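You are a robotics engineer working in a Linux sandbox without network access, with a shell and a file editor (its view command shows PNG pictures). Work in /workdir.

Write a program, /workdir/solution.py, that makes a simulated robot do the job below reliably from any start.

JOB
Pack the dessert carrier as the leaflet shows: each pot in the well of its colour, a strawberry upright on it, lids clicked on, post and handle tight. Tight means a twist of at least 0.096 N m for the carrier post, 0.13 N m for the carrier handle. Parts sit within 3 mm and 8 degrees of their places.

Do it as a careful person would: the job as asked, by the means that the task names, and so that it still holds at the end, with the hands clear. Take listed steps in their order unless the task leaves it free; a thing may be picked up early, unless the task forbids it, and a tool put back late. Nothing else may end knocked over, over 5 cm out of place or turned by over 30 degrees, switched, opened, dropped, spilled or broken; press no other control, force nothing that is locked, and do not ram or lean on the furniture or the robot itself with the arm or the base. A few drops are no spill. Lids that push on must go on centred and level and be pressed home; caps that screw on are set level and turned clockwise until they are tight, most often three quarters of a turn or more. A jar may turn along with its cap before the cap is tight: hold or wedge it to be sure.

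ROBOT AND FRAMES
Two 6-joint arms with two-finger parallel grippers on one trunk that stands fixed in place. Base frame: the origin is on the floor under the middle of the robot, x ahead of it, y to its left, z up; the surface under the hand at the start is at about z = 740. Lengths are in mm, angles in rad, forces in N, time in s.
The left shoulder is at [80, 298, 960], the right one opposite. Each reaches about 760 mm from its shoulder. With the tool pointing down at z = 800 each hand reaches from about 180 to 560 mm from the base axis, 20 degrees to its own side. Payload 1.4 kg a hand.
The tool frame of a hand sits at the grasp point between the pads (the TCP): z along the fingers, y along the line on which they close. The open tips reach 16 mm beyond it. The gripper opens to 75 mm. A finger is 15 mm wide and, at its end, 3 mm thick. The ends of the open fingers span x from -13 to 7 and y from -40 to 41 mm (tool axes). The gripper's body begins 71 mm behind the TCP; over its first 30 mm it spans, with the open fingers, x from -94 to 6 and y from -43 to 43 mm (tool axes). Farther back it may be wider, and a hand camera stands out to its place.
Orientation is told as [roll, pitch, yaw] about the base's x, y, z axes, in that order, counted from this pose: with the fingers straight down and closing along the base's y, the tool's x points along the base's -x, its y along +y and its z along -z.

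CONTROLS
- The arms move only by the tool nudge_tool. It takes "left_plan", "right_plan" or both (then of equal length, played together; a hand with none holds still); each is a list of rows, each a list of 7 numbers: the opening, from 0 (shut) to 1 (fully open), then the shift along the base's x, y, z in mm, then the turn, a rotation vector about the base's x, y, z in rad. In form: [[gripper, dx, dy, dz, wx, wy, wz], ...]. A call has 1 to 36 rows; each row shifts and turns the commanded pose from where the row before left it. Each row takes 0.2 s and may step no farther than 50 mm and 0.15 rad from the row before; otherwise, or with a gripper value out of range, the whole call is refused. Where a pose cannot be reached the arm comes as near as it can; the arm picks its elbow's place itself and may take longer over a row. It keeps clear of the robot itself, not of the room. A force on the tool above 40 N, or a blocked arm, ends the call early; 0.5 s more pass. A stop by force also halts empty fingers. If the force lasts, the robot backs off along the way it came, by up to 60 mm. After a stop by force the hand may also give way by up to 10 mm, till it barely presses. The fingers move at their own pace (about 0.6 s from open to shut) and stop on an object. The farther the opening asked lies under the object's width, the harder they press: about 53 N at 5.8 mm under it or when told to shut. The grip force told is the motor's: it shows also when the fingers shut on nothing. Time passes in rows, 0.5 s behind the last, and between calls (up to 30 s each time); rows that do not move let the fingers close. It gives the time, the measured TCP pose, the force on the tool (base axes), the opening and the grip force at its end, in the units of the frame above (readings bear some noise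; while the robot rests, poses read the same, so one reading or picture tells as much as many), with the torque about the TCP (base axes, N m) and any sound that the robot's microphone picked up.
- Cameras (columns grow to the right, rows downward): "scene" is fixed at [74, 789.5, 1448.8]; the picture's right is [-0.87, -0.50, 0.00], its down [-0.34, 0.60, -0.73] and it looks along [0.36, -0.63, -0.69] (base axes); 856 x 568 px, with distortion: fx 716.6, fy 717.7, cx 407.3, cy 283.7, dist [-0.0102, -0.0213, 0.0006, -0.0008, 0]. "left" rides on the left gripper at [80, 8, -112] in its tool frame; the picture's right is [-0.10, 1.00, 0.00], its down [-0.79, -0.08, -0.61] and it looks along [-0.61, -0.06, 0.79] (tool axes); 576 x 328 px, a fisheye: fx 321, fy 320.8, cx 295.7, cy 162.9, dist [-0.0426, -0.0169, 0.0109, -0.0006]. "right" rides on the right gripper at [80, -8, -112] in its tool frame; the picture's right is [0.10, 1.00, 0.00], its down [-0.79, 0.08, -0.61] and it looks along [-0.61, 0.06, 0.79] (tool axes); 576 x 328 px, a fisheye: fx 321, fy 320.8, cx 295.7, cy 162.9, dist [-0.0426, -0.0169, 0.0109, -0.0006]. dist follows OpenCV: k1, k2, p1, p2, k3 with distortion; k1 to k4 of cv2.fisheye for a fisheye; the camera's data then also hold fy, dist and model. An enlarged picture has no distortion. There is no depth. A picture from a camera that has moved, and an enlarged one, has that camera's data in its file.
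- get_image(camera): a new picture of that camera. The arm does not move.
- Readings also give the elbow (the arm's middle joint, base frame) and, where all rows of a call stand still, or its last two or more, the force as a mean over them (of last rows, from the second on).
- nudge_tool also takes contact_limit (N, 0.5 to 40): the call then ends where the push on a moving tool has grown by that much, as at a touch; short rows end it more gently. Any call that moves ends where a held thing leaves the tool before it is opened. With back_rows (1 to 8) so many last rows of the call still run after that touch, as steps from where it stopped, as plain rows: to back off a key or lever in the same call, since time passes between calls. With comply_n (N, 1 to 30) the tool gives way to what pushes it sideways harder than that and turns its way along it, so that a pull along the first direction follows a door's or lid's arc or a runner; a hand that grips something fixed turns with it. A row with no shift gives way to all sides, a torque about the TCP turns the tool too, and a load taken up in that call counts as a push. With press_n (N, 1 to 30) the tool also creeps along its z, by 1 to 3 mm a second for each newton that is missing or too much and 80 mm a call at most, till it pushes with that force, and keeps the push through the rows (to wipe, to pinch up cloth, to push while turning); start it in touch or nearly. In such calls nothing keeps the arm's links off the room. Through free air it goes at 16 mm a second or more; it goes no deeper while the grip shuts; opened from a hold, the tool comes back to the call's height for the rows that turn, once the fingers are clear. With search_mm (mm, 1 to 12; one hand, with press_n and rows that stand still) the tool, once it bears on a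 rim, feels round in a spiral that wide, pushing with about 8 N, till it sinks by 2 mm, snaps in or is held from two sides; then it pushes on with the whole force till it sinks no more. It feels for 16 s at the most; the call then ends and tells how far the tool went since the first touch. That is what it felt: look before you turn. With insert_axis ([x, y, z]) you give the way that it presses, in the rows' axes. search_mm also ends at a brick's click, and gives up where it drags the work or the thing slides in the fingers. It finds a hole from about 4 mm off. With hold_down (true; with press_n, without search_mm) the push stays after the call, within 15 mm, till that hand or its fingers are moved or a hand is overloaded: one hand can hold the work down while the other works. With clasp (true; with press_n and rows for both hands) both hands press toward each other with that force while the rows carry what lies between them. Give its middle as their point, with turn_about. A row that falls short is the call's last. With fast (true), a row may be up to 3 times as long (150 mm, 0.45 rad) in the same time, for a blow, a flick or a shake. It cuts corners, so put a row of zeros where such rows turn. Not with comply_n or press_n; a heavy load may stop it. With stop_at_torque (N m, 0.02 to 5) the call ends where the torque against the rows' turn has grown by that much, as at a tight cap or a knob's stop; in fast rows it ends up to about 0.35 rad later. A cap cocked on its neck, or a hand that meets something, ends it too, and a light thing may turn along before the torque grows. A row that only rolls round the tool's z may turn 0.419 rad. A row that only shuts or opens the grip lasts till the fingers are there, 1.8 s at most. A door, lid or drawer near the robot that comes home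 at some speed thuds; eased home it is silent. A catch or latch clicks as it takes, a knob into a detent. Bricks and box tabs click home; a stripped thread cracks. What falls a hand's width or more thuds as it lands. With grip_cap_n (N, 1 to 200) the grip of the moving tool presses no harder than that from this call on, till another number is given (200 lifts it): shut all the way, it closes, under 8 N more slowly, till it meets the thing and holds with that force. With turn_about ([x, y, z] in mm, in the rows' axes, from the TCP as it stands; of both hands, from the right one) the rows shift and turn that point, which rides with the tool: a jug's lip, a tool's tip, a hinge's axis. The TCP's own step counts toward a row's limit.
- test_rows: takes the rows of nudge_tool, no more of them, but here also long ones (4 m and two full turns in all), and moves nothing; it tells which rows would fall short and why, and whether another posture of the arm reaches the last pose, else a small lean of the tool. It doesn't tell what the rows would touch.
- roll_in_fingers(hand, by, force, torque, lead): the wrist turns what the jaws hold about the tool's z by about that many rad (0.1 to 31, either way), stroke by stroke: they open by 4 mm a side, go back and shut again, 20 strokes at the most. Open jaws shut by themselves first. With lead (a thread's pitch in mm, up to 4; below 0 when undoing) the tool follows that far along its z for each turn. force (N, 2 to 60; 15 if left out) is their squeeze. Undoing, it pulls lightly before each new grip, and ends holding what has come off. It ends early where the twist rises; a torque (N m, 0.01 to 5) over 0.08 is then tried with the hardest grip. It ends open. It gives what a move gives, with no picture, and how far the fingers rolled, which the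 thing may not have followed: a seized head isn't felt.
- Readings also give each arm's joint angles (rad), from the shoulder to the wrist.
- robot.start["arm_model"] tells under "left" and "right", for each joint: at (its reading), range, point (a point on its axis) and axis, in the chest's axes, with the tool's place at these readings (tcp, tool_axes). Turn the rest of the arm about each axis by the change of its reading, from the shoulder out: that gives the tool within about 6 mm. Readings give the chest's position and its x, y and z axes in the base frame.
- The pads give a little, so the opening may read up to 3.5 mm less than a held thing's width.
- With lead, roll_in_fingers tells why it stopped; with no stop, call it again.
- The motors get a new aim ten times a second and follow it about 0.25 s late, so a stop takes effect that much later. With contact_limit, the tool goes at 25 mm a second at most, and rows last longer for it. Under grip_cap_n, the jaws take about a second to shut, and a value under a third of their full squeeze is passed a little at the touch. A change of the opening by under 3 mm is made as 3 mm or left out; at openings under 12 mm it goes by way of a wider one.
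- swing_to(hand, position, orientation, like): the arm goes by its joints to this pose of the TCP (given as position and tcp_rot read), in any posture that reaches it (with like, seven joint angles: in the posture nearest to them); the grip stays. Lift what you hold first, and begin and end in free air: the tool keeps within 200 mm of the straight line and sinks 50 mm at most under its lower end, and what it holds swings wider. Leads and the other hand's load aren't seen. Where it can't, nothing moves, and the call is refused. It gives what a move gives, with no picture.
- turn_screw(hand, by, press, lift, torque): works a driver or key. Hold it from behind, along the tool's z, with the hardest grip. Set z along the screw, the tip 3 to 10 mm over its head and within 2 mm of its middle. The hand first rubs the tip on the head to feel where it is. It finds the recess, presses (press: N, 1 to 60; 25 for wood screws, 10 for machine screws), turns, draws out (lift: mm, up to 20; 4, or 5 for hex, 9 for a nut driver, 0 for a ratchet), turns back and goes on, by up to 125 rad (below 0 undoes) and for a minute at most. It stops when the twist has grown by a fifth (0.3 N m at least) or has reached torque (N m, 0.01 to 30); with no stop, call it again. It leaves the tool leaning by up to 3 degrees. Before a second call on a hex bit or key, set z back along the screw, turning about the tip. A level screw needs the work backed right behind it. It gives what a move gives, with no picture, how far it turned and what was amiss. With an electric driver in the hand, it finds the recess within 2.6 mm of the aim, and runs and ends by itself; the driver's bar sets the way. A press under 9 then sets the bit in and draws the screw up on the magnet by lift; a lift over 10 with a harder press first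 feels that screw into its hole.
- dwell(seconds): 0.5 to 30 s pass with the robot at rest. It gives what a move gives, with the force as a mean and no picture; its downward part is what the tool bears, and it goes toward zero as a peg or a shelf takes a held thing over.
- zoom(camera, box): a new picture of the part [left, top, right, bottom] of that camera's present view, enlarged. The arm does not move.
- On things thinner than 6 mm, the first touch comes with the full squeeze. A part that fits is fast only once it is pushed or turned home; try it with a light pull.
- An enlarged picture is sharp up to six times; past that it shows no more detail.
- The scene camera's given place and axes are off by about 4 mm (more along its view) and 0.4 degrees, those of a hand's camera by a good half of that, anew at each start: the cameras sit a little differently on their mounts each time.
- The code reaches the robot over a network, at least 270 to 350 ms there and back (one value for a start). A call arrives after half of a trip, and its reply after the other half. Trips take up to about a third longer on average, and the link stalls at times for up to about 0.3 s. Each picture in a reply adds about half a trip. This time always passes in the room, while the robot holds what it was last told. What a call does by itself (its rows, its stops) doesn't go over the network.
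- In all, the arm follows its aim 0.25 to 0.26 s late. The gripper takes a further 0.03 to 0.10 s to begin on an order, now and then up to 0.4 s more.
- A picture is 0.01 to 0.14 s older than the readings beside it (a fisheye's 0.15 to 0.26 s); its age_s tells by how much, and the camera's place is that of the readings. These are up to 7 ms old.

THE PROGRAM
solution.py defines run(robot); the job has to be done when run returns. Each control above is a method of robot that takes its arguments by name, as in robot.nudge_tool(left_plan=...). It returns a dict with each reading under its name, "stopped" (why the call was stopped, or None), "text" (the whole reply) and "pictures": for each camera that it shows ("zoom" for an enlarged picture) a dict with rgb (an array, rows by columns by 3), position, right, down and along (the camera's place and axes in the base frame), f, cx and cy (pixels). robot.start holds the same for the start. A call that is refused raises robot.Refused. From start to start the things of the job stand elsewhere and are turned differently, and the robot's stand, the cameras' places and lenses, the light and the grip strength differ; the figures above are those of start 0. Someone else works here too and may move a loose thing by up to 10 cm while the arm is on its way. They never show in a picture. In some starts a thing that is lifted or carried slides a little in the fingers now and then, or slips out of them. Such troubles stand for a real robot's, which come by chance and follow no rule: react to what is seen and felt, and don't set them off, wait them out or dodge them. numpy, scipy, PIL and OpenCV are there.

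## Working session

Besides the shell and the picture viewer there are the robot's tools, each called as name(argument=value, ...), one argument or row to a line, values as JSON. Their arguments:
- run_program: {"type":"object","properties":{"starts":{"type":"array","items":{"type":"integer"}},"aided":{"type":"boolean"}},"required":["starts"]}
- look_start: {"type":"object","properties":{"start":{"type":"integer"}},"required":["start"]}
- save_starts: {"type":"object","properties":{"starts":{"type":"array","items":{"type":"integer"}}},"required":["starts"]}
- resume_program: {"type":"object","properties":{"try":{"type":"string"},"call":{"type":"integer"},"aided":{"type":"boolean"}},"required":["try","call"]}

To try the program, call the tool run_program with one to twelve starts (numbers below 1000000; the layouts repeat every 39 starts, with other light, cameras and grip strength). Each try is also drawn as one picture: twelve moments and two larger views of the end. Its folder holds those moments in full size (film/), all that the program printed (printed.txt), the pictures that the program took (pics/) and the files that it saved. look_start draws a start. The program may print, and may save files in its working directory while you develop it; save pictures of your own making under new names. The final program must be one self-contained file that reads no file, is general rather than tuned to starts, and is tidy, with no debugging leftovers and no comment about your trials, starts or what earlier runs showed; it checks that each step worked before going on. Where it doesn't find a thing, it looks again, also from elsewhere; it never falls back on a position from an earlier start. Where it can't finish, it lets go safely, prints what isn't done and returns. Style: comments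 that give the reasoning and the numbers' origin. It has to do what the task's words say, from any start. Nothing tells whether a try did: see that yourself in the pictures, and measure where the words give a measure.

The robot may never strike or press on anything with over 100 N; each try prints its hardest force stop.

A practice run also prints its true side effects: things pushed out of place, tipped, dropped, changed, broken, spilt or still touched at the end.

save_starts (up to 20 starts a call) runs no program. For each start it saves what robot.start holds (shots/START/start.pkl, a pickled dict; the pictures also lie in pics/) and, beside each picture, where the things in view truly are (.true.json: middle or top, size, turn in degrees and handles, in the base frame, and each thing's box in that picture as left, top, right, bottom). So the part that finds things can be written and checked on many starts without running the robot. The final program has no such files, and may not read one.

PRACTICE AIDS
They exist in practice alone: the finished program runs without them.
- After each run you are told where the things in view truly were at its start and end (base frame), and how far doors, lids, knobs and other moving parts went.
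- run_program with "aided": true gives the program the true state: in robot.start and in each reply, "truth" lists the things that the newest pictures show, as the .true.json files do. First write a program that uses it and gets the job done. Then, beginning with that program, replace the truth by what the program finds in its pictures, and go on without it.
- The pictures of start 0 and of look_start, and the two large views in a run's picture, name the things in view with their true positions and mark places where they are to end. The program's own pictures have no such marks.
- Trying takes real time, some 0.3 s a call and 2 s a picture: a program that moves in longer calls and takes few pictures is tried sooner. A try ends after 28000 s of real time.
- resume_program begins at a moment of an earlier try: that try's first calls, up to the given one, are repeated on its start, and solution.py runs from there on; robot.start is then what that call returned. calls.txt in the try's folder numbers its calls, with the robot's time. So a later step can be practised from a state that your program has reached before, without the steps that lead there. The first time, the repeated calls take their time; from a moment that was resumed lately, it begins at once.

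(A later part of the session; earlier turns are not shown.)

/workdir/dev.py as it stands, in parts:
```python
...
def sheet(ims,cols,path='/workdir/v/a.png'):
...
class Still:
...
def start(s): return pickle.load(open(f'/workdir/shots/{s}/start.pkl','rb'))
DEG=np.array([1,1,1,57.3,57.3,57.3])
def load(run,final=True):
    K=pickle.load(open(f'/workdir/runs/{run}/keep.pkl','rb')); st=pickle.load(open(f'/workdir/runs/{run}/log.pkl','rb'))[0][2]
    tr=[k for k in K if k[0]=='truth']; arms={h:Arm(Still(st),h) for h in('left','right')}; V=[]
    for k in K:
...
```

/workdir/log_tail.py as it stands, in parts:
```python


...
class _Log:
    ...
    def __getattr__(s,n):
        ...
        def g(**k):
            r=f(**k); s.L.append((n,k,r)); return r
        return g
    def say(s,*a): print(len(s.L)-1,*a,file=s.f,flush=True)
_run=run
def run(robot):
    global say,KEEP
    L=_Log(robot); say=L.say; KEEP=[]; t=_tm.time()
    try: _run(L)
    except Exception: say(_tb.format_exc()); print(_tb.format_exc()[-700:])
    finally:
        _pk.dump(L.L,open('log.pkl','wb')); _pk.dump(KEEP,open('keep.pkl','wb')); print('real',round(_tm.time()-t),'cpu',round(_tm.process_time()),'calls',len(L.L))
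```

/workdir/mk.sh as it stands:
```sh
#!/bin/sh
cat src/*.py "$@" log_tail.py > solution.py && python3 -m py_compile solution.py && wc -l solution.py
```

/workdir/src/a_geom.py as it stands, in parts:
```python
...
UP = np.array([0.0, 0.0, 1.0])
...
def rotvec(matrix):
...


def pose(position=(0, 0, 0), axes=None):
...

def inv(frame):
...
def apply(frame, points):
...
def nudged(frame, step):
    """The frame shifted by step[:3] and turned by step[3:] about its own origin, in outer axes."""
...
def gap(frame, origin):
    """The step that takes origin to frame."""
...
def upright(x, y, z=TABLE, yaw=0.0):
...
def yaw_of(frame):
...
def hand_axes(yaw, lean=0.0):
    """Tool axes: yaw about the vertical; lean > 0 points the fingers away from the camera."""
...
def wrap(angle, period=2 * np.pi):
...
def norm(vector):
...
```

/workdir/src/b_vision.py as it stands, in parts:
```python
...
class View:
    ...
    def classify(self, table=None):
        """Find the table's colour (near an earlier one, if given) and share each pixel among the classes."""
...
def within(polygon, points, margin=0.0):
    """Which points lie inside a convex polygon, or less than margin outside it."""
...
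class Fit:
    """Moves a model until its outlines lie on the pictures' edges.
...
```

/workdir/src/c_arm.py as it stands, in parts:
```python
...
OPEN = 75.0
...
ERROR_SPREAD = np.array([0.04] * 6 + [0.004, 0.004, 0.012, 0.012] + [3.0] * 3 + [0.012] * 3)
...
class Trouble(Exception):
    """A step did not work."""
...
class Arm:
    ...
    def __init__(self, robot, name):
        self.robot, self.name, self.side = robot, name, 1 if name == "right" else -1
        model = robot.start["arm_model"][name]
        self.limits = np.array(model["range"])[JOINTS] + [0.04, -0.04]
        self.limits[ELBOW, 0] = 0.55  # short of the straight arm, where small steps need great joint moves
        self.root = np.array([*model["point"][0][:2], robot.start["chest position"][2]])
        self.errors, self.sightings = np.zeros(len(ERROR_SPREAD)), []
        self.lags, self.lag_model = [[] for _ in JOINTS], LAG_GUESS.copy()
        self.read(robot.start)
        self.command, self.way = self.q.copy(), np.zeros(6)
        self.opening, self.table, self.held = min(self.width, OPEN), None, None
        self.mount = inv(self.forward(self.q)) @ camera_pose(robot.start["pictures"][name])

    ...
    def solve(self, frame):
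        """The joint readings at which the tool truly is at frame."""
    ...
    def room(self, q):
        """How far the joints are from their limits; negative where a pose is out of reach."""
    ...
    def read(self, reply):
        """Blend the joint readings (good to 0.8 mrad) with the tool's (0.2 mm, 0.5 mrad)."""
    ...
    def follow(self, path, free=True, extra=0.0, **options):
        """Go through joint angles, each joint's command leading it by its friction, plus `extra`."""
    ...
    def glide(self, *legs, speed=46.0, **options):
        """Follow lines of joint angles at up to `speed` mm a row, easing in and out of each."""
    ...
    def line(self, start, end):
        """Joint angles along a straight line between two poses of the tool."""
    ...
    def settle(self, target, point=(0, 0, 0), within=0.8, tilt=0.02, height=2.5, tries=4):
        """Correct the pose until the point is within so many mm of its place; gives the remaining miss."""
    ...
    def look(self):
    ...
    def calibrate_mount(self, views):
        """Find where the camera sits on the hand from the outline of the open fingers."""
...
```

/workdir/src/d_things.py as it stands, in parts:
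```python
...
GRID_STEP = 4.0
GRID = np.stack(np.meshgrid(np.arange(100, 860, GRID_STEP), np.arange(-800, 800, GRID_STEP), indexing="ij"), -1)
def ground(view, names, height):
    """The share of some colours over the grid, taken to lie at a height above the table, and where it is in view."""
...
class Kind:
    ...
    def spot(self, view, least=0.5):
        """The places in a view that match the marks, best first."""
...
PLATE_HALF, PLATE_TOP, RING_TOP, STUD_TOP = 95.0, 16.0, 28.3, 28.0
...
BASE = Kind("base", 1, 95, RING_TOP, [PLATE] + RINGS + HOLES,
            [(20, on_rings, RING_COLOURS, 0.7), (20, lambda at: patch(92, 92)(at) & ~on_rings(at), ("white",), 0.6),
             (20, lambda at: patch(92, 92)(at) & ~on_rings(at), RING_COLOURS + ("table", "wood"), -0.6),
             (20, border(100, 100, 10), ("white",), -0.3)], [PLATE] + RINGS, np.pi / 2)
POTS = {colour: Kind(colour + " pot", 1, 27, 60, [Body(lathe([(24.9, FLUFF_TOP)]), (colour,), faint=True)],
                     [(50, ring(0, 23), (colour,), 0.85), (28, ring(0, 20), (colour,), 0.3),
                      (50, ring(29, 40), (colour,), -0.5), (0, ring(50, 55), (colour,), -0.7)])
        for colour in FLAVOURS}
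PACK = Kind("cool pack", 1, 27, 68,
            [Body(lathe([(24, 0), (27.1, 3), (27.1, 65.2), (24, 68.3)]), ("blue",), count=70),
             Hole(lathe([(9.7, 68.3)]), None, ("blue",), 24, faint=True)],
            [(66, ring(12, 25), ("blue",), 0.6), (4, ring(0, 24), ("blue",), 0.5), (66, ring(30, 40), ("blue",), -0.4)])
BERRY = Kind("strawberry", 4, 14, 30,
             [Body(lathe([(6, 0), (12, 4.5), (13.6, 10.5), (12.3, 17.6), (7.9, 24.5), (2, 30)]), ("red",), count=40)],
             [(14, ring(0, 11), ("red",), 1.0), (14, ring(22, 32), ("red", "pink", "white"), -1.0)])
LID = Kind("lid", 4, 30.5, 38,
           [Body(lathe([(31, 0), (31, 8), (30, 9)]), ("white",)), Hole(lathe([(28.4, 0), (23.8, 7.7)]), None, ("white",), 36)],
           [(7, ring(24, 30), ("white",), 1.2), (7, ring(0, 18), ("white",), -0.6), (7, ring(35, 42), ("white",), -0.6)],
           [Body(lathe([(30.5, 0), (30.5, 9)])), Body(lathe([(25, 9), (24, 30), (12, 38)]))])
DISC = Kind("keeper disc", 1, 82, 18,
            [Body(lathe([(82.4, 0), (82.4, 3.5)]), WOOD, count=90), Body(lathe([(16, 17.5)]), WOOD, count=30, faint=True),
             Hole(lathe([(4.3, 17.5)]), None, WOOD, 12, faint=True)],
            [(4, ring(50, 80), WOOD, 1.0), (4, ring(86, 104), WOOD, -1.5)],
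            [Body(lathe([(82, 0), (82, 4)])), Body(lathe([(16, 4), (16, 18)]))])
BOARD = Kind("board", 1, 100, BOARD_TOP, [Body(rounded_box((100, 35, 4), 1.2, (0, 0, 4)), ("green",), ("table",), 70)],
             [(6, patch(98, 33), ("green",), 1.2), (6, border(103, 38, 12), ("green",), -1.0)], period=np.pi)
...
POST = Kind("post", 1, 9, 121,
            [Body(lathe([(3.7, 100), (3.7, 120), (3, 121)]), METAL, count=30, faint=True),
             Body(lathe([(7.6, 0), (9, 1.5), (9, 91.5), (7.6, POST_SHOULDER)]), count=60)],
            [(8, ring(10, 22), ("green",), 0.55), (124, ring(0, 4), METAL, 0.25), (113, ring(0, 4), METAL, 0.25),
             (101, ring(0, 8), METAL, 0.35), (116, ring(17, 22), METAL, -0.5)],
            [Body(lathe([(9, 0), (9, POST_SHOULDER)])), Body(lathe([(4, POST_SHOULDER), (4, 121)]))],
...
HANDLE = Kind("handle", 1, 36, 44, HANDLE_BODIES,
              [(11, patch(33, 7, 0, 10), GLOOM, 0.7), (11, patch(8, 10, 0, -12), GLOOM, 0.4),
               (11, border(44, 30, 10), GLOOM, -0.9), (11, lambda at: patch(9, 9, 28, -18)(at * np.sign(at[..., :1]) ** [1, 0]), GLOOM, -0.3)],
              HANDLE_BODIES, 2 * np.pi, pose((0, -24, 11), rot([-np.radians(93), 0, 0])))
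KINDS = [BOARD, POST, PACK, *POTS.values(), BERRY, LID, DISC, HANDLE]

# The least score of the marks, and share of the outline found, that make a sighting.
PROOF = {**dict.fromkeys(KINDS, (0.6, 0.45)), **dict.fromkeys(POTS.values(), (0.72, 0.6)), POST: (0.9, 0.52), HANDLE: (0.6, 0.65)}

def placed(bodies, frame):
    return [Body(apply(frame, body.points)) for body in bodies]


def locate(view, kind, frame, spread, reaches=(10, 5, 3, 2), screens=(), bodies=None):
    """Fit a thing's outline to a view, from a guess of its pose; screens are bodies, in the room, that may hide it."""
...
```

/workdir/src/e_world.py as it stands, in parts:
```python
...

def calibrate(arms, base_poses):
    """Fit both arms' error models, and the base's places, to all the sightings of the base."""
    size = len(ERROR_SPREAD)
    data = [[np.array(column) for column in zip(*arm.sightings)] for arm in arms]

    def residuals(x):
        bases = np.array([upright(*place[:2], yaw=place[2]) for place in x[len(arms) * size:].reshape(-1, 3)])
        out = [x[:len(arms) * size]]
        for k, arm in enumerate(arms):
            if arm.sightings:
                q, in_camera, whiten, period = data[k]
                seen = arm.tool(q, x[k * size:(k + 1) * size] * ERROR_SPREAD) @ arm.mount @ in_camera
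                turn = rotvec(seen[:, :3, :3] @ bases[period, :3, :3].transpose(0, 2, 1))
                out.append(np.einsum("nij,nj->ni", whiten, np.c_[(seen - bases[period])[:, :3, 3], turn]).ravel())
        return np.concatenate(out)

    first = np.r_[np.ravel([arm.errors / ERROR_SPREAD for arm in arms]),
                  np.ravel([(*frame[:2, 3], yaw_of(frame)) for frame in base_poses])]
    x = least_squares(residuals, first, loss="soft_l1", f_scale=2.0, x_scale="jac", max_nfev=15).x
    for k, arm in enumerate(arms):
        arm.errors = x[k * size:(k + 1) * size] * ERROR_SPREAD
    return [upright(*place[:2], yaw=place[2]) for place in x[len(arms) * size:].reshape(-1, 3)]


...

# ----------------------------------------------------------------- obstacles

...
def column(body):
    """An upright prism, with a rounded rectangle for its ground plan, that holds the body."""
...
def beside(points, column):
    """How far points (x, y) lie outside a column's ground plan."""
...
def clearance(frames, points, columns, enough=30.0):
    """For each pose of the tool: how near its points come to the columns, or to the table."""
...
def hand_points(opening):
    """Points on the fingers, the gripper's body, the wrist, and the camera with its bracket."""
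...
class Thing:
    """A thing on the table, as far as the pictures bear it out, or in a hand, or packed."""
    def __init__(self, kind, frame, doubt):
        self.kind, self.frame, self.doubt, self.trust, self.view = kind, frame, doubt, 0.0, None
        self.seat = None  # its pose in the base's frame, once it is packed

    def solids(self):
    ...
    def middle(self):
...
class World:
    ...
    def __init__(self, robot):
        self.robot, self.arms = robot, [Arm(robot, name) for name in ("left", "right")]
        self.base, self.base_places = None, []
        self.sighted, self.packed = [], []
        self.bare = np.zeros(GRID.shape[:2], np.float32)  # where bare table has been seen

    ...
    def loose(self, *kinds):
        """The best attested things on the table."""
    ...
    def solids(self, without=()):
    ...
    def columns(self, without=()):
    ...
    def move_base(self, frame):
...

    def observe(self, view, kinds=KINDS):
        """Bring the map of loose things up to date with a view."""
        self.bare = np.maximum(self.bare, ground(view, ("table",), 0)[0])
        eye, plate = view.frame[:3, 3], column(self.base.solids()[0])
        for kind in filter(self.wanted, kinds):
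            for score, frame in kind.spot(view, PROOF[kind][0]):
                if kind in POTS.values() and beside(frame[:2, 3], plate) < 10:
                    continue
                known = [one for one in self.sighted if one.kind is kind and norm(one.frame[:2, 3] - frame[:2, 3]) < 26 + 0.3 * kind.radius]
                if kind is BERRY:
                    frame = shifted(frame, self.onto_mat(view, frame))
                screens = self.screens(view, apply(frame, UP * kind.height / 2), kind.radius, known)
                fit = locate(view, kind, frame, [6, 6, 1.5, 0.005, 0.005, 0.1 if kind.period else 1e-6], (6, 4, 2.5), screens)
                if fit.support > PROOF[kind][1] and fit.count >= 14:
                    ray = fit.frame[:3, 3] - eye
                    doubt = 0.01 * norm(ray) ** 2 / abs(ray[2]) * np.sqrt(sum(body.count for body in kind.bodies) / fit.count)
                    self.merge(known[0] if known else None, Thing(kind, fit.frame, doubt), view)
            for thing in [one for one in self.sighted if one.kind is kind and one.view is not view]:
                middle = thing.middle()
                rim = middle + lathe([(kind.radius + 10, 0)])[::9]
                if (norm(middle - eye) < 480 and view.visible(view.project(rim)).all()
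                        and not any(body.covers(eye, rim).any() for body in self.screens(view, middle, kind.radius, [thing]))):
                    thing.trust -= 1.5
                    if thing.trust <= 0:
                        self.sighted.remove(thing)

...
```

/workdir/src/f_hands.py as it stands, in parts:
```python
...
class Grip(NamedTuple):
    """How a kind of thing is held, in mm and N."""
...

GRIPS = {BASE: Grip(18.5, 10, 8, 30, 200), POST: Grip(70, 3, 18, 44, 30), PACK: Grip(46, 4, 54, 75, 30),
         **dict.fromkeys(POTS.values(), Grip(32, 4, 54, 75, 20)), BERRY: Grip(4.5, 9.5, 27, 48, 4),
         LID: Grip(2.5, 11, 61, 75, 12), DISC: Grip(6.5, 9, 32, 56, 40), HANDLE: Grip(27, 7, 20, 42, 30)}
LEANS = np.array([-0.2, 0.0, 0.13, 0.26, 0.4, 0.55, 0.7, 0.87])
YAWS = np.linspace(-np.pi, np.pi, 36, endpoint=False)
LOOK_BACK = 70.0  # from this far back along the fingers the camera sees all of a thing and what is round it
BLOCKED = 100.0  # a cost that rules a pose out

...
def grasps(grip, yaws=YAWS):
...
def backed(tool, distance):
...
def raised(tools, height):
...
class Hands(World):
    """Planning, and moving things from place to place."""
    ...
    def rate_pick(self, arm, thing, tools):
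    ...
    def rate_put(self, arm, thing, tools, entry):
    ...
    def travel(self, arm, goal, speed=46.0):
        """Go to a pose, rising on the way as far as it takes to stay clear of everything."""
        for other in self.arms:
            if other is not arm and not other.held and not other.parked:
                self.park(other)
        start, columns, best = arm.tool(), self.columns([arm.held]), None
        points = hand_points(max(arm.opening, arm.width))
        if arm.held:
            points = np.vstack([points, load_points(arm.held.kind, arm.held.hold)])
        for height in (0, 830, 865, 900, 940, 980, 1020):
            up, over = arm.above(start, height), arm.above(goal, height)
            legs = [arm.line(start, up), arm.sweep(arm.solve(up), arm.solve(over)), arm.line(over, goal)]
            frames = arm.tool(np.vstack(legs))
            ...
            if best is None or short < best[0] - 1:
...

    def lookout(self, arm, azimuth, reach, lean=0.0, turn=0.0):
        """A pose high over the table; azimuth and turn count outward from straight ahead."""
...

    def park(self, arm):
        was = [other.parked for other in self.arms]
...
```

```bash
cd /workdir && python3 - <<'E'
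p='src/f_hands.py'; s=open(p).read()
s=s.replace('''        for other in self.arms:
            if other is not arm and not other.held and not other.parked:
                self.park(other)
        start, columns, best''','''        start, columns, best''')
s=s.replace("PACK: Grip(46,","PACK: Grip(51,")
s=s[:s.index("    def park(self, arm):")]
s+='''    def park(self, *arms):
        for arm in arms:
            if not arm.parked:
                self.travel(arm, self.lookout(arm, 0.5, 220))
                arm.parked = True

    def use(self, arm):
        self.park(*(other for other in self.arms if other is not arm))

    # -- finding things

    def scan(self, arm, places):
        self.use(arm)
        views = []
        for place in places:
            self.travel(arm, self.lookout(arm, *place))
            views.append(arm.look())
        return views

    def survey(self):
        """Look the table over, calibrate cameras and arms on the base, and map the things."""
        for arm in self.arms:
            arm.opening = OPEN
        views = []
        for arm in self.arms:
            views += self.scan(arm, LOOKOUTS)
            arm.calibrate_mount(views[-len(LOOKOUTS):][1:4])
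        spotted = self.spot_base(views)
        for arm in self.arms * (not spotted):
            views += self.scan(arm, OTHER_LOOKOUTS)
        spotted = spotted or self.spot_base(views)
        if not spotted:
            raise Trouble("the carrier base is not to be seen")
        self.base = Thing(BASE, max(spotted, key=lambda one: one[0])[1], 0)
        for _, frame, view in spotted:
            self.calibrate_on(view, frame)
        self.base.frame = calibrate(self.arms, self.base.frame)
        for arm in self.arms:
            self.use(arm)
            for turn, height, lean in ((-1.1, 1050, 0.3), (0, 1020, 0.25), (1.1, 1050, 0.3), (0, 1080, 0.0)):
                goal = self.eyeing(arm, self.base.frame[:3, 3], turn, height, lean)
                if goal is not None:
                    self.travel(arm, goal)
                    views.append(arm.look())
                    self.calibrate_on(views[-1], self.base.frame)
                    self.base.frame = calibrate(self.arms, self.base.frame)
        for view in views:
            view.frame, view.grids = view.arm.tool(view.q) @ view.arm.mount, {}
            self.observe(view)

    def eyeing(self, arm, point, turn, height, lean):
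        """A pose with the camera at a height and a point in clear view; None if there is none within reach."""
        azimuth = np.arctan2(*(point - arm.root)[1::-1])
        for more in np.arange(0, 0.8, 0.1):
            axes = hand_axes(azimuth + turn * (1 - more), lean + more)
            ray = axes @ [-0.35, 0, 1]  # passes between the picture's edge and the finger tips
            tool = pose(point + ray * (height - point[2]) / ray[2] - axes @ arm.mount[:3, 3], axes)
            if arm.room(arm.solve(tool)) > 0 and clearance(tool, hand_points(OPEN), self.columns()) > 25 and tool[2, 3] > 880:
                return tool
        return None

    @staticmethod
    def spot_base(views):
        for view in views:
            view.frame, view.grids = view.arm.tool(view.q) @ view.arm.mount, {}
        return [(*found, view) for view in views for found in BASE.spot(view, 0.6)[:1]]

    def calibrate_on(self, view, guess):
        if norm(guess[:2, 3] - self.base.frame[:2, 3]) < 80:
            yaw = yaw_of(self.base.frame)
            guess = upright(*guess[:2, 3], yaw=yaw + wrap(yaw_of(guess) - yaw, BASE.period))
            fit = locate(view, BASE, guess, [20] * 3 + [0.15] * 3, (12, 8, 5, 3, 2))
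            say("cal", view.arm.name, round(fit.support, 2), fit.count, gap(fit.frame, self.base.frame) * DEG)  # DEV
            if fit.support > 0.5 and fit.count > 100:
                note_sighting(view, fit.frame, fit.cover)

    def search(self, kind):
        """Look round, and then from elsewhere, until a thing of this kind is seen."""
        for places in (LOOKOUTS, OTHER_LOOKOUTS):
            for arm in sorted(self.arms, key=lambda one: one.parked):
                for place in places:
                    if self.loose(kind):
                        return
                    self.observe(*self.scan(arm, [place]))
        if not self.loose(kind):
            raise Trouble(f"no {kind.name} is to be seen")

    def sight_base(self, view):
        """The base's pose as this very view has it, so that the arm's errors cancel in what is aimed at it."""
        held = view.arm.held
        screens = [body for thing in self.packed for body in thing.solids()]
        screens += placed(held.kind.solids, view.arm.tool(view.q) @ held.hold) if held else []
        fit = locate(view, BASE, self.base.frame, [4, 4, 3, 0.008, 0.008, 0.03], (10, 5, 3, 2), screens)
        say("base", round(fit.support, 2), fit.count, fit.x * DEG, np.sqrt(np.diag(fit.cover)) * DEG)  # DEV
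        keep("base", view, fit.frame, [(t.kind.name, t.seat) for t in self.packed], held and (held.kind.name, held.hold))  # DEV
        if fit.support < 0.45 or fit.count < 30:
            raise Trouble("the carrier base is not where it was")
        self.move_base(upright(*fit.frame[:2, 3], yaw=yaw_of(fit.frame)))
        return fit.frame

    def sight_held(self, view):
        """Measure how the thing sits in the hand: the pads centre it, but it may shift and tip between them."""
        thing, tool = view.arm.held, view.arm.tool(view.q)
        to_camera = inv(view.arm.mount)
        screens = thing.kind.bodies if thing.kind in (HANDLE, POST) else []

        def hold(x):
            return nudged(pose(), x) @ thing.hold

        fit = Fit(lambda x: [(view, to_camera @ hold(x), thing.kind.bodies, screens)], np.zeros(6),
                  [2, 0.6, 2, 0.01, 0.03, 0.01], (10, 5, 3, 2))
        say("held", thing.kind.name, round(fit.support, 2), fit.count, fit.x * DEG, np.sqrt(np.diag(fit.cover)) * DEG)  # DEV
        if fit.support > 0.4:
            thing.hold = hold(fit.x)

    # -- taking and putting

    def take(self, arm, thing, shape):
        """Take hold of a thing at the tool pose `shape` in its frame; False if it is not where it was thought."""
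        grip = GRIPS[thing.kind]
        self.use(arm)
        arm.opening = grip.opening
        planned = thing.frame
        self.travel(arm, backed(planned @ shape, LOOK_BACK))
        view = arm.look()
        keep("hover " + thing.kind.name, view, thing.frame)  # DEV
        if thing is self.base:
            self.sight_base(view)
        else:
            self.observe(view)
            if thing.view is not view:
                self.sighted = [one for one in self.sighted if one is not thing]
                return False
            thing.frame = thing.latest
        say("hover", thing.kind.name, gap(thing.frame, planned) * DEG)  # DEV
        if norm(gap(thing.frame, planned)[:2]) > 12:
            return False
        for back in (22, 0):
            goal = backed(thing.frame @ shape, back)
            self.move(arm, goal, 20)
            miss = arm.settle(goal, within=1.5, tilt=0.03, height=1.5)
            if back:
                view = arm.look()
                keep("near " + thing.kind.name, view, thing.frame)  # DEV
                fit = locate(view, thing.kind, thing.frame, [3, 3, 2, 0.005, 0.005, 0.03 if thing.kind.period else 1e-6], (8, 4, 2.5, 2),
                             self.screens(view, thing.middle(), thing.kind.radius, [thing]))
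                say("near", round(fit.support, 2), fit.count, fit.x * DEG, miss * DEG)  # DEV
                if fit.support < 0.35:
                    self.move(arm, backed(arm.tool(), LOOK_BACK - back), 20)
                    return False
                thing.frame = fit.frame
        arm.grip(0, grip.force)
        say("grip", thing.kind.name, arm.width, arm.squeeze, miss * DEG, gap(arm.tool(), goal) * DEG)  # DEV
        if not -7 < arm.width - grip.width < 4:
            arm.grip(grip.opening)
            self.move(arm, backed(arm.tool(), LOOK_BACK), 20)
            return False
        thing.hold = inv(arm.tool()) @ thing.frame
        thing.hold[1, 3] -= apply(thing.hold, UP * grip.low)[1]  # the pads have centred it
        arm.held = thing
        self.sighted = [one for one in self.sighted if one is not thing]
        return True

    def move(self, arm, goal, speed):
        if not arm.glide(arm.line(arm.tool(), goal), speed=speed):
            raise Trouble(f"the {arm.name} arm was stopped: {arm.reply['stopped']}")

    def lift(self, arm, height=30):
        self.move(arm, raised(arm.tool(), height), 12)
        self.check_hold(arm)

    def check_hold(self, arm):
        if arm.width < GRIPS[arm.held.kind].width - 8:
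            raise Trouble(f"the {arm.held.kind.name} slipped out")

    def put_poses(self, thing, target, yaws=YAWS):
        return np.array([target @ upright(0, 0, 0, yaw) @ inv(thing.hold) for yaw in yaws])

    def lower(self, arm, target, entry, within=0.7):
        """Bring the held thing down to a pose, lined up from `entry` mm above it."""
        thing = arm.held
        goal = target @ inv(thing.hold)
        self.move(arm, raised(goal, entry + 4), 14)
        miss = arm.settle(raised(goal, entry + 4), thing.hold[:3, 3], within, height=1.5)
        self.move(arm, raised(goal, -2.5), 3 + entry / 6)
        say("lower", miss * DEG, gap(arm.tool() @ thing.hold, target) * DEG, arm.force)  # DEV

    def let_go(self, arm, back=50):
        thing, arm.held = arm.held, None
        thing.frame = arm.tool() @ thing.hold
        arm.grip(min(arm.width + 11, OPEN))
        self.move(arm, backed(arm.tool(), back), 16)
        return thing

    def free_places(self, radius, avoid=()):
        """Grid points where the table is bare and nothing stands within a radius."""
        covered = cv2.morphologyEx((self.bare > 0.5).astype(np.uint8), cv2.MORPH_CLOSE, np.ones((2, 2), np.uint8))
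        free = cv2.distanceTransform(covered, cv2.DIST_L2, 5) * GRID_STEP > radius + 6
        for one in self.columns() + list(avoid):
            free &= beside(GRID, one) > radius + 24
        return GRID[free]

    def put_down(self, arm, towards=None, avoid=(), yaws=YAWS):
        """Set the held thing on a free part of the table, within easy reach of an arm."""
        thing = arm.held
        places = self.free_places(thing.kind.radius, avoid)
        reach = [norm(places - one.root[:2]) for one in (arm, towards or arm)]
        cost = abs(reach[1] - 380) + 2 * np.maximum(reach[0] - 480, 0) + 0.2 * norm(places - arm.tool()[:2, 3])
        while len(places):
            place = places[cost.argmin()]
            target = upright(*place) @ pose(UP * thing.kind.rests[2, 3] * (thing.kind is HANDLE))
            tools = self.put_poses(thing, target, yaws)
            rates = self.rate_put(arm, thing, tools, 20)
            if rates.min() < 2.5:
                break
            far = norm(places - place) > 35
            places, cost = places[far], cost[far]
        else:
            raise Trouble(f"there is no room to put the {thing.kind.name} down")
        self.travel(arm, raised(tools[rates.argmin()], 25))
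        self.check_hold(arm)
        self.sight_held(arm.look())
        self.lower(arm, target @ upright(0, 0, 0, yaws[rates.argmin()]), 3, 3)
        self.let_go(arm)
        thing.frame, thing.trust, thing.doubt = upright(*thing.frame[:2, 3]), 2.5, 3
        self.sighted.append(thing)

    def fetch(self, kind, seat, entry, rate_put=None):
        """Pick up a thing of a kind so that it can go to its seat; far ones are first brought nearer."""
        shapes = grasps(GRIPS[kind])
        for _ in range(8):
            self.search(kind)
            plans, target = [], self.base.frame @ seat
            puts = [(rate_put or self.rate_put)(arm, Thing(kind, target, 0), target @ shapes, entry).min(1)
                    + 8 * (LEANS - 0.26) ** 2 for arm in self.arms]
            for thing in self.loose(kind):
                for arm, put in zip(self.arms, puts):
                    pick = self.rate_pick(arm, thing, thing.frame @ shapes)
                    for direct, cost in ((True, pick + put[:, None]), (False, pick + 4 + min(map(min, puts)) + (LEANS[:, None] - 0.26) ** 2)):
                        plans.append((cost.min(), direct, thing, arm, np.unravel_index(cost.argmin(), cost.shape)))
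            cost, direct, thing, arm, index = min(plans, key=lambda plan: plan[0])
            say("plan", kind.name, thing.frame[:3, 3], round(cost, 1), direct, arm.name, LEANS[index[0]], round(YAWS[index[1]], 2))  # DEV
            if cost >= BLOCKED:
                raise Trouble(f"the {kind.name} is out of reach")
            if self.take(arm, thing, shapes[index]):
                self.lift(arm, 35)
                if direct:
                    return arm
                self.put_down(arm, self.arms[np.argmin(list(map(min, puts)))])
        raise Trouble(f"the {kind.name} could not be picked up")
'''
s=s.replace('''BLOCKED = 100.0''','''# Lookouts (azimuth, reach, lean, turn) that cover an arm's half of the table, and others for a second look.
LOOKOUTS = [(0.75, 200), (0.4, 330, 0.22), (-0.15, 340, 0.22), (-0.05, 190), (-0.75, 250)]
OTHER_LOOKOUTS = [(0.0, 190, 0, 1.3), (0.3, 200, 0, -1.5), (1.2, 260), (0.9, 380, 0.2, -1.0), (0.1, 400, 0.2, 1.0),
                  (-0.2, 400, 0.2, -1.0), (-0.7, 400, 0.25), (-0.9, 330, 0.1, 1.2)]
BLOCKED = 100.0''')
open(p,'w').write(s)

p='src/e_world.py'; s=open(p).read()
old=s[s.index("def calibrate("):s.index("# ----------------------------------------------------------------- obstacles")]
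new='''def calibrate(arms, base):
    """Fit both arms' error models to all the sightings of the base; gives its pose."""
    size = len(ERROR_SPREAD)
    data = [[np.array(column) for column in zip(*arm.sightings)] for arm in arms]

    def residuals(x):
        place, out = upright(*x[-3:-1], yaw=x[-1]), [x[:-3]]
        for k, arm in enumerate(arms):
            if arm.sightings:
                q, in_camera, whiten = data[k]
                seen = arm.tool(q, x[k * size:(k + 1) * size] * ERROR_SPREAD) @ arm.mount @ in_camera
                miss = np.c_[(seen - place)[:, :3, 3], rotvec(seen[:, :3, :3] @ place[:3, :3].T)]
                out.append(np.einsum("nij,nj->ni", whiten, miss).ravel())
        return np.concatenate(out)

    first = np.r_[np.ravel([arm.errors / ERROR_SPREAD for arm in arms]), base[:2, 3], yaw_of(base)]
    x = least_squares(residuals, first, loss="soft_l1", f_scale=2.0, x_scale="jac", max_nfev=15).x
    for k, arm in enumerate(arms):
        arm.errors = x[k * size:(k + 1) * size] * ERROR_SPREAD
    return upright(*x[-3:-1], yaw=x[-1])


def note_sighting(view, frame, cover):
    """Keep a sighting of the base; joint play adds about 0.8 mm and 3 mrad to the fit's own doubt."""
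    whiten = np.linalg.inv(np.linalg.cholesky(cover + np.diag([0.8, 0.8, 0.6, 0.003, 0.003, 0.003]) ** 2))
    view.arm.sightings.append((view.q, inv(view.frame) @ frame, whiten))


'''
s=s.replace(old,new).replace("self.base, self.base_places = None, []","self.base = None")
s=s.replace("        self.seat = None  # its pose","        self.hold = None  # its pose in the tool's frame, while it is held\n        self.seat = None  # its pose")
open(p,'w').write(s)
p='src/c_arm.py'; s=open(p).read()
s=s.replace("self.opening, self.table, self.held = min(self.width, OPEN), None, None","self.opening, self.table, self.held, self.parked = min(self.width, OPEN), None, None, False")
open(p,'w').write(s)
p='log_tail.py'; s=open(p).read()
s=s.replace("_run=run\n","""DEG=np.array([1,1,1,57.3,57.3,57.3])
def keep(tag,v,*more): KEEP.append((f'{len(LOG.L)-1} '+tag,v.arm.name,v.picture,v.q,v.opening,v.arm.mount.copy(),v.arm.errors.copy(),v.arm.table,*more))
_run=run
""").replace("global say,KEEP","global say,KEEP,LOG").replace("L=_Log(robot);","L=LOG=_Log(robot);")
s=s.replace("            r=f(**k); s.L.append((n,k,r)); return r","            r=f(**k); s.L.append((n,k,r))\n            if r.get('stopped'): s.say('STOPPED',n,r['stopped'])\n            for w in ('click','thud','crack'):\n                if w in r.get('text',''): s.say('SOUND',w)\n            return r")
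open(p,'w').write(s)
E
cat > t_survey.py <<'E'
exec(open('dev.py').read())
say=lambda *a:None
NAME={'carrier base':BASE,'strawberry fluff pot':POTS['pink'],'lemon fluff pot':POTS['yellow'],'chocolate fluff pot':POTS['brown'],'blueberry fluff pot':POTS['purple'],'small strawberry':BERRY,'cool pack':PACK,'keeper disc':DISC,'dome lid':LID,'carrier post':POST}
ims=[]
for s in(0,3,5,8,12,17,26):
    V,tr=load(f'009_start{s}'); tb=[t for t in tr[1] if t['name']=='carrier base'][0]; off=tr[2][:2,3]-tb['centre'][:2]
    W=Hands(Still(start(s))); W.arms=[V[0].arm,V[6].arm]; W.base=Thing(BASE,tr[2],0); t0=time.time()
    for v in V[:20]: v.classify(v.tab); W.observe(v)
    out=[]
    for th in W.loose():
        P=[np.array(t['centre'][:2])+off for t in tr[1] if NAME.get(t['name']) is th.kind]; d=min([norm(th.frame[:2,3]-p) for p in P]+[999]); out.append(f'{th.kind.name[:4]}{d:.0f}'+('m' if th.kind is BERRY and th.frame[2,3]>743 else '')+('?' if th.trust<2 else ''))
    print(s,f'{time.time()-t0:.0f}s',len(W.loose()),*out,'| extra',[(t.kind.name,t.trust) for t in W.sighted if t not in W.loose()])
    im=np.dstack([W.bare*255]*3).astype(np.uint8)
    for c in W.columns(): im[abs(beside(GRID,c))<2.5]=(0,0,255)
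    F=W.free_places(27); im[((F[:,0]-100)/4).astype(int),((F[:,1]+800)/4).astype(int)]=(0,255,0)
    ims.append(im[::-1,::-1].copy())
t0=time.time(); th=W.loose(PACK)[0]; c=W.rate_pick(W.arms[0],th,th.frame@grasps(GRIPS[PACK])); print(time.time()-t0,len(hand_points(75)),th.frame[:3,3]); print(c[:,::3])
sheet(ims,3)
E
python3 t_survey.py
```

```text
0 15s 17 boar999 post12 cool13 yell11 pink11 purp15 brow5 stra4 stra5 stra13 stra6 lid6 lid5 lid8 lid10 keep12 hand999 | extra [('pink pot', 1.0), ('board', 1.0)]
3 17s 17 boar999 post6 cool6 yell5 pink4 purp5 brow3 stra6m stra4 stra3 stra9 lid4 lid3 lid4 lid10 keep5 hand999 | extra [('purple pot', 1.0)]
5 17s 17 boar999 post3? cool3 yell4 pink4 purp6 brow5 stra4 stra4 stra3 stra2m lid2 lid2 lid11 lid4 keep2 hand999? | extra [('lid', 1.0), ('yellow pot', 1.0)]
8 19s 17 boar999 post11 cool10 yell8 pink8 purp6 brow7 stra6m stra8 stra5 stra4 lid9 lid7 lid10 lid10 keep8 hand999 | extra []
12 15s 17 boar999 post6 cool16 yell16 pink10 purp4 brow5 stra2 stra4 stra7 stra4 lid3 lid5 lid8 lid13 keep4 hand999 | extra [('board', 1.0), ('brown pot', 1.0), ('pink pot', 2.0)]
17 17s 17 boar999 post7 cool6 yell4 pink5 purp5 brow2 stra1 stra3 stra3 stra5 lid3 lid2 lid2 lid3 keep3 hand999 | extra [('brown pot', 1.0), ('board', 1.0)]
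26 19s 17 boar999 post4 cool8 yell4 pink4 purp7 brow4 stra5 stra7 stra2 stra6 lid5 lid4 lid5 lid8 keep5 hand999 | extra [('handle', 1.0), ('handle', 1.0)]
0.02908158302307129 394 [610.05 525.86 739.82]
[[100.   100.   100.   100.   100.   100.   100.   100.   100.   100.   100.   100.  ]
 [100.   100.   100.   100.   100.   100.   100.   100.   100.   100.   100.   100.  ]
 [100.   100.   100.   100.   100.   100.   100.   100.   100.   100.   100.   100.  ]
 [100.   100.   100.   100.   100.   100.   100.   100.   100.   100.   100.   100.  ]
 [100.   100.   100.   100.   100.   100.   100.   100.   100.   100.   100.   100.  ]
 [100.   100.   100.   100.   100.   100.     0.53   0.1  100.   100.   100.   100.  ]
 [100.   100.   100.   100.   100.   100.     0.01   0.     0.07 100.   100.   100.  ]
 [100.   100.   100.   100.   100.     0.1    0.01   0.     0.52 100.   100.   100.  ]]
```

View /workdir/v/a.png

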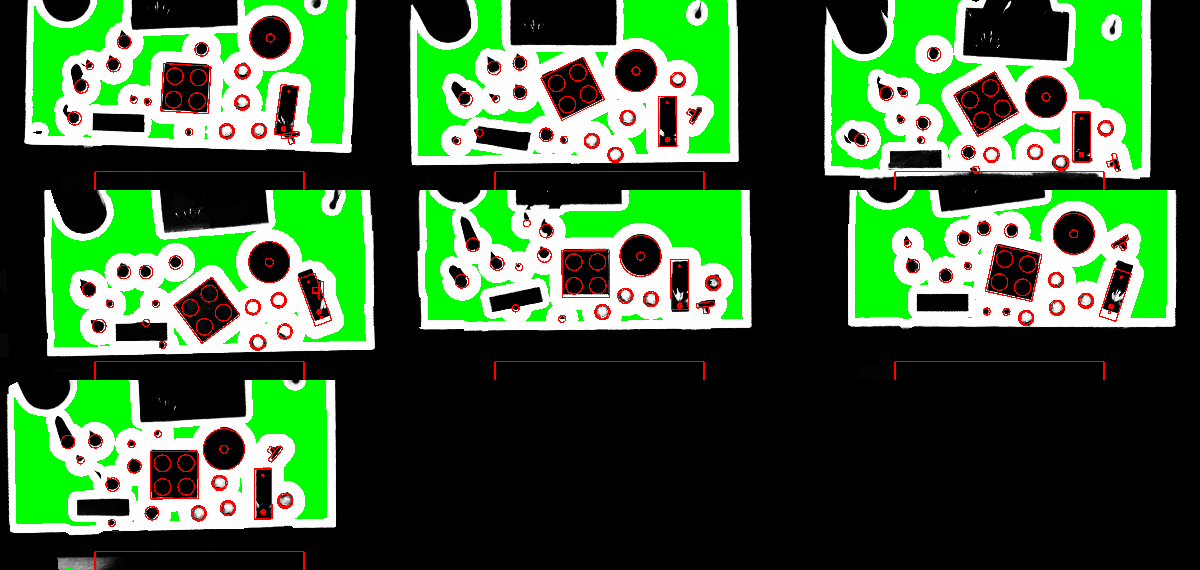

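```bash
cd /workdir && python3 - <<'E'
p='src/d_things.py'; s=open(p).read()
old=s[s.index("# The least score of the marks"):s.index("def placed(")]
new='''# What makes a sighting: the least score of the marks, and share and number of outline points found.
PROOF = {**dict.fromkeys(KINDS, (0.6, 0.45, 14)), **dict.fromkeys(POTS.values(), (0.72, 0.6, 20)),
         POST: (0.9, 0.52, 24), HANDLE: (0.6, 0.65, 30), BOARD: (0.6, 0.45, 42)}


'''
s=s.replace(old,new); open(p,'w').write(s)
p='src/e_world.py'; s=open(p).read()
s=s.replace("fit.count >= 14","fit.count >= PROOF[kind][2]")
s=s.replace('''        self.bare = np.maximum(self.bare, ground(view, ("table",), 0)[0])
        eye, plate = view.frame[:3, 3], column(self.base.solids()[0])
''','''        self.bare = np.maximum(self.bare, ground(view, ("table",), 0)[0])
        eye, plate = view.frame[:3, 3], column(self.base.solids()[0])
        table = GRID[self.table_top()].astype(np.float32)
''')
s=s.replace('''                if kind in POTS.values() and beside(frame[:2, 3], plate) < 10:
                    continue
''','''                if not within(table, frame[None, :2, 3])[0] or (kind in POTS.values() and beside(frame[:2, 3], plate) < 10):
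                    continue
''')
s=s.replace('''    def observe(self''','''    def table_top(self):
        """The bare table on the grid, without stray patches of its colour."""
        _, labels, stats, _ = cv2.connectedComponentsWithStats((self.bare > 0.5).astype(np.uint8))
        return (labels > 0) & (stats[labels, cv2.CC_STAT_AREA] > 0.1 * (labels > 0).sum())

    def observe(self''')
s=s.replace('''        self.bare = np.maximum(self.bare, ground(view, ("table",), 0)[0])
        eye''','''        self.note_bare(view)
        eye''').replace('''    def table_top(self):''','''    def note_bare(self, view):
        self.bare = np.maximum(self.bare, ground(view, ("table",), 0)[0])

    def table_top(self):''')
open(p,'w').write(s)
p='src/f_hands.py'; s=open(p).read()
s=s.replace('''            view.frame, view.grids = view.arm.tool(view.q) @ view.arm.mount, {}
            self.observe(view)
''','''            view.frame, view.grids = view.arm.tool(view.q) @ view.arm.mount, {}
            self.note_bare(view)
        for view in views:
            keep("survey", view)  # DEV
            self.observe(view)
        say("world", [(t.kind.name[:4], *map(int, t.frame[:3, 3]), t.trust) for t in self.sighted], self.base.frame[:2, 3])  # DEV
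''')
s=s.replace('''        covered = cv2.morphologyEx((self.bare > 0.5).astype(np.uint8), cv2.MORPH_CLOSE, np.ones((2, 2), np.uint8))
        free = cv2.distanceTransform(covered, cv2.DIST_L2, 5) * GRID_STEP > radius + 6
''','''        free = cv2.distanceTransform(self.table_top().astype(np.uint8), cv2.DIST_L2, 5) * GRID_STEP > radius + 6
''')
open(p,'w').write(s)
E
cat > ex6.py <<'E'


def strokes(costs, length):
    """The cost of a clockwise stroke of so many steps of YAWS that begins at each yaw."""
    return np.max([np.roll(costs, k, axis=-1) for k in range(length + 1)], axis=0)

def run(robot):
    W=Hands(robot); W.survey(); seat=pose(UP*PLATE_TOP)
    arm=W.fetch(POST,seat,12,lambda *a: strokes(W.rate_put(*a),12)); post=arm.held
    target=W.base.frame@seat; costs=strokes(W.rate_put(arm,post,W.put_poses(post,target),12),12); yaw=YAWS[costs.argmin()]; say(costs,yaw)
    W.travel(arm,raised(W.put_poses(post,target,[yaw])[0],34)); W.check_hold(arm)
    for k in range(2):
        view=arm.look(); target=W.sight_base(view)@seat; W.sight_held(view)
        G=raised(W.put_poses(post,target,[yaw])[0],16); W.move(arm,G,10); say('settle',arm.settle(G,post.hold[:3,3],.5,.012,1.5)*DEG)
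    view=arm.look(); target=W.sight_base(view)@seat; W.sight_held(view)
    def rep(tag,yaw): say(tag,gap(arm.tool()@post.hold,target@upright(0,0,0,yaw))*DEG,'lag',(arm.command-arm.q)*1e3,'F',arm.force,'T',arm.torque,arm.width,arm.squeeze)
    rep('above',yaw)
    for z in(11,6,0,-6):
        arm.glide(arm.line(arm.tool(),raised(W.put_poses(post,target,[yaw])[0],z)),speed=4); rep(f'z{z}',yaw)
    keep('in',arm.look())
    for n in range(7):
        for k in range(4):
            Y=yaw-np.linspace(k,k+1,7)[1:]*np.radians(30)
            ok=arm.follow(arm.solve(raised(W.put_poses(post,target,Y),-4)),free=False); rep(f'turn{n}.{k}',Y[-1])
        z=(arm.tool()@post.hold)[2,3]-target[2,3]
        arm.grip(34); keep('open',arm.look())
        arm.glide(arm.solve(raised(W.put_poses(post,target,yaw-np.linspace(1,0,13)*np.radians(120)),z)))
        view=arm.look(); target=W.sight_base(view)@seat
        G=raised(W.put_poses(post,target,[yaw])[0],z); arm.settle(G); arm.grip(0,15 if n<5 else 30); rep('regrip',yaw)
    W.let_go(arm); W.park(arm)
E
./mk.sh ex6.py
```

```text
1444 solution.py
```

run_program(
  starts=[8,9,19,2],
  aided=true,
)

```text
start 8: the program ran to its end; ended at 327 s after 146 calls; force stops 0; side effects: none; picture: runs/010_start8/film.png
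truly, at the start (base frame, mm): carrier base middle [375.0, -35.0, 754.0], turned -55.0 degrees; strawberry fluff pot middle [319.0, 392.0, 770.0], turned 106.0 degrees; small strawberry middle [405.0, 167.0, 755.0], turned 113.0 degrees; lemon fluff pot middle [532.0, 290.0, 770.0], turned -57.0 degrees; small strawberry middle [331.0, 208.0, 761.0], turned -43.0 degrees; chocolate fluff pot middle [530.0, 202.0, 770.0], turned 109.0 degrees; small strawberry middle [406.0, 347.0, 755.0], turned 98.0 degrees; blueberry fluff pot middle [566.0, 83.0, 770.0], turned -14.0 degrees; small strawberry middle [240.0, 144.0, 755.0], turned 15.0 degrees; cool pack middle [466.0, 431.0, 774.0], turned -56.0 degrees; keeper disc middle [560.0, -286.0, 749.0], turned -91.0 degrees; dome lid middle [241.0, -230.0, 759.0], turned 107.0 degrees; dome lid middle [282.0, -340.0, 759.0], turned -97.0 degrees; dome lid middle [380.0, -216.0, 759.0], turned -90.0 degrees; dome lid middle [405.0, -320.0, 759.0], turned 50.0 degrees; carrier post middle [358.0, -481.0, 808.0], turned -71.0 degrees
truly, at the end (base frame, mm): carrier base middle [375.0, -35.0, 754.0], turned -55.0 degrees; small strawberry middle [405.0, 167.0, 755.0], turned 113.0 degrees; lemon fluff pot middle [532.0, 290.0, 770.0], turned -57.0 degrees; small strawberry middle [331.0, 208.0, 761.0], turned -43.0 degrees; chocolate fluff pot middle [530.0, 202.0, 770.0], turned 109.0 degrees; small strawberry middle [406.0, 347.0, 755.0], turned 98.0 degrees; blueberry fluff pot middle [566.0, 83.0, 770.0], turned -14.0 degrees; small strawberry middle [240.0, 144.0, 755.0], turned 15.0 degrees; cool pack middle [466.0, 431.0, 774.0], turned -56.0 degrees; keeper disc middle [560.0, -286.0, 749.0], turned -91.0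 degrees; dome lid middle [241.0, -230.0, 759.0], turned 107.0 degrees; dome lid middle [282.0, -340.0, 759.0], turned -97.0 degrees; dome lid middle [380.0, -216.0, 759.0], turned -90.0 degrees; dome lid middle [405.0, -320.0, 759.0], turned 50.0 degrees; carrier post middle [375.0, -35.0, 818.0], turned -55.0 degrees; carrier handle middle [436.0, -461.0, 759.0], turned -4.0 degrees
real 316 cpu 27 calls 147

start 9: the program ran to its end; ended at 341 s after 154 calls; force stops 0; side effects: none; picture: runs/010_start9/film.png
truly, at the start (base frame, mm): carrier base middle [410.0, -34.0, 754.0], turned -93.0 degrees; strawberry fluff pot middle [559.0, 314.0, 770.0], turned -58.0 degrees; small strawberry middle [572.0, 199.0, 755.0], turned 103.0 degrees; lemon fluff pot middle [412.0, 286.0, 770.0], turned -98.0 degrees; small strawberry middle [267.0, 46.0, 755.0], turned 15.0 degrees; chocolate fluff pot middle [581.0, 18.0, 770.0], turned -57.0 degrees; small strawberry middle [517.0, 229.0, 755.0], turned -72.0 degrees; blueberry fluff pot middle [431.0, 171.0, 770.0], turned 113.0 degrees; small strawberry middle [230.0, 244.0, 755.0], turned -111.0 degrees; cool pack middle [418.0, 378.0, 774.0], turned -96.0 degrees; keeper disc middle [541.0, -260.0, 749.0], turned -89.0 degrees; dome lid middle [251.0, -215.0, 759.0], turned -32.0 degrees; dome lid middle [390.0, -264.0, 759.0], turned 125.0 degrees; dome lid middle [265.0, -333.0, 759.0], turned -31.0 degrees; dome lid middle [592.0, -95.0, 759.0], turned -9.0 degrees; carrier post middle [356.0, -434.0, 808.0], turned -104.0 degrees
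truly, at the end (base frame, mm): carrier base middle [409.0, -34.0, 754.0], turned -93.0 degrees; strawberry fluff pot middle [559.0, 314.0, 770.0], turned -58.0 degrees; small strawberry middle [572.0, 199.0, 755.0], turned 103.0 degrees; lemon fluff pot middle [412.0, 286.0, 770.0], turned -98.0 degrees; small strawberry middle [267.0, 46.0, 755.0], turned 15.0 degrees; chocolate fluff pot middle [581.0, 18.0, 770.0], turned -57.0 degrees; small strawberry middle [517.0, 229.0, 755.0], turned -72.0 degrees; blueberry fluff pot middle [431.0, 171.0, 770.0], turned 113.0 degrees; cool pack middle [418.0, 378.0, 774.0], turned -96.0 degrees; keeper disc middle [541.0, -260.0, 749.0], turned -89.0 degrees; dome lid middle [251.0, -215.0, 759.0], turned -32.0 degrees; dome lid middle [390.0, -264.0, 759.0], turned 125.0 degrees; dome lid middle [265.0, -333.0, 759.0], turned -31.0 degrees; dome lid middle [592.0, -95.0, 759.0], turned -9.0 degrees; carrier post middle [409.0, -34.0, 818.0], turned -98.0 degrees; carrier handle middle [420.0, -447.0, 759.0], turned 0.0 degrees
real 337 cpu 30 calls 155

start 19: the program ran to its end; ended at 325 s after 151 calls; force stops 0; side effects: none; picture: runs/010_start19/film.png
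truly, at the start (base frame, mm): carrier base middle [399.0, 39.0, 754.0], turned -7.0 degrees; strawberry fluff pot middle [352.0, 234.0, 770.0], turned 64.0 degrees; small strawberry middle [249.0, 105.0, 755.0], turned -82.0 degrees; lemon fluff pot middle [452.0, 315.0, 770.0], turned 33.0 degrees; small strawberry middle [190.0, 187.0, 755.0], turned -163.0 degrees; chocolate fluff pot middle [443.0, 198.0, 770.0], turned -98.0 degrees; small strawberry middle [217.0, -28.0, 755.0], turned 152.0 degrees; blueberry fluff pot middle [335.0, 460.0, 770.0], turned 43.0 degrees; small strawberry middle [566.0, 375.0, 755.0], turned -44.0 degrees; cool pack middle [334.0, 341.0, 774.0], turned -178.0 degrees; keeper disc middle [495.0, -170.0, 749.0], turned -90.0 degrees; dome lid middle [236.0, -123.0, 759.0], turned -102.0 degrees; dome lid middle [231.0, -217.0, 759.0], turned 5.0 degrees; dome lid middle [329.0, -127.0, 759.0], turned -90.0 degrees; dome lid middle [334.0, -221.0, 759.0], turned -80.0 degrees; carrier post middle [255.0, -309.0, 808.0], turned -90.0 degrees
truly, at the end (base frame, mm): carrier base middle [399.0, 39.0, 754.0], turned -7.0 degrees; strawberry fluff pot middle [352.0, 234.0, 770.0], turned 64.0 degrees; small strawberry middle [249.0, 105.0, 755.0], turned -82.0 degrees; lemon fluff pot middle [452.0, 315.0, 770.0], turned 33.0 degrees; small strawberry middle [190.0, 187.0, 755.0], turned -163.0 degrees; chocolate fluff pot middle [443.0, 198.0, 770.0], turned -98.0 degrees; small strawberry middle [217.0, -28.0, 755.0], turned 152.0 degrees; small strawberry middle [566.0, 375.0, 755.0], turned -44.0 degrees; cool pack middle [334.0, 341.0, 774.0], turned -178.0 degrees; keeper disc middle [495.0, -170.0, 749.0], turned -90.0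 degrees; dome lid middle [236.0, -123.0, 759.0], turned -102.0 degrees; dome lid middle [231.0, -217.0, 759.0], turned 5.0 degrees; dome lid middle [329.0, -127.0, 759.0], turned -90.0 degrees; dome lid middle [334.0, -221.0, 759.0], turned -80.0 degrees; carrier post middle [399.0, 39.0, 818.0], turned -102.0 degrees; carrier handle middle [376.0, -426.0, 751.0], turned -63.0 degrees
real 308 cpu 28 calls 152

start 2: the program ran to its end; ended at 350 s after 158 calls; force stops 0; side effects: none; picture: runs/010_start2/film.png
truly, at the start (base frame, mm): carrier base middle [466.0, -43.0, 754.0], turned -87.0 degrees; strawberry fluff pot middle [619.0, -35.0, 770.0], turned 166.0 degrees; small strawberry middle [630.0, 261.0, 755.0], turned 112.0 degrees; lemon fluff pot middle [481.0, 231.0, 770.0], turned -100.0 degrees; small strawberry middle [315.0, 45.0, 755.0], turned -132.0 degrees; chocolate fluff pot middle [471.0, 122.0, 770.0], turned 20.0 degrees; small strawberry middle [511.0, 346.0, 755.0], turned -56.0 degrees; blueberry fluff pot middle [460.0, 420.0, 770.0], turned -91.0 degrees; small strawberry middle [297.0, -89.0, 755.0], turned -156.0 degrees; cool pack middle [611.0, 172.0, 774.0], turned -132.0 degrees; keeper disc middle [588.0, -255.0, 749.0], turned -91.0 degrees; dome lid middle [328.0, -236.0, 759.0], turned 174.0 degrees; dome lid middle [382.0, -541.0, 759.0], turned -159.0 degrees; dome lid middle [639.0, -119.0, 759.0], turned 0.0 degrees; dome lid middle [450.0, -322.0, 759.0], turned -73.0 degrees; carrier post middle [344.0, -420.0, 808.0], turned -90.0 degrees
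truly, at the end (base frame, mm): carrier base middle [466.0, -44.0, 754.0], turned -87.0 degrees; strawberry fluff pot middle [619.0, -35.0, 770.0], turned 166.0 degrees; small strawberry middle [630.0, 261.0, 755.0], turned 112.0 degrees; lemon fluff pot middle [481.0, 231.0, 770.0], turned -100.0 degrees; small strawberry middle [315.0, 45.0, 755.0], turned -132.0 degrees; chocolate fluff pot middle [471.0, 122.0, 770.0], turned 20.0 degrees; small strawberry middle [511.0, 346.0, 755.0], turned -56.0 degrees; blueberry fluff pot middle [460.0, 420.0, 770.0], turned -91.0 degrees; small strawberry middle [297.0, -89.0, 755.0], turned -156.0 degrees; cool pack middle [611.0, 172.0, 774.0], turned -132.0 degrees; keeper disc middle [588.0, -255.0, 749.0], turned -91.0 degrees; dome lid middle [328.0, -236.0, 759.0], turned 174.0 degrees; dome lid middle [382.0, -541.0, 759.0], turned -159.0 degrees; dome lid middle [639.0, -119.0, 759.0], turned 0.0 degrees; dome lid middle [450.0, -322.0, 759.0], turned -73.0 degrees; carrier post middle [466.0, -44.0, 818.0], turned -90.0 degrees
real 326 cpu 30 calls 159
```

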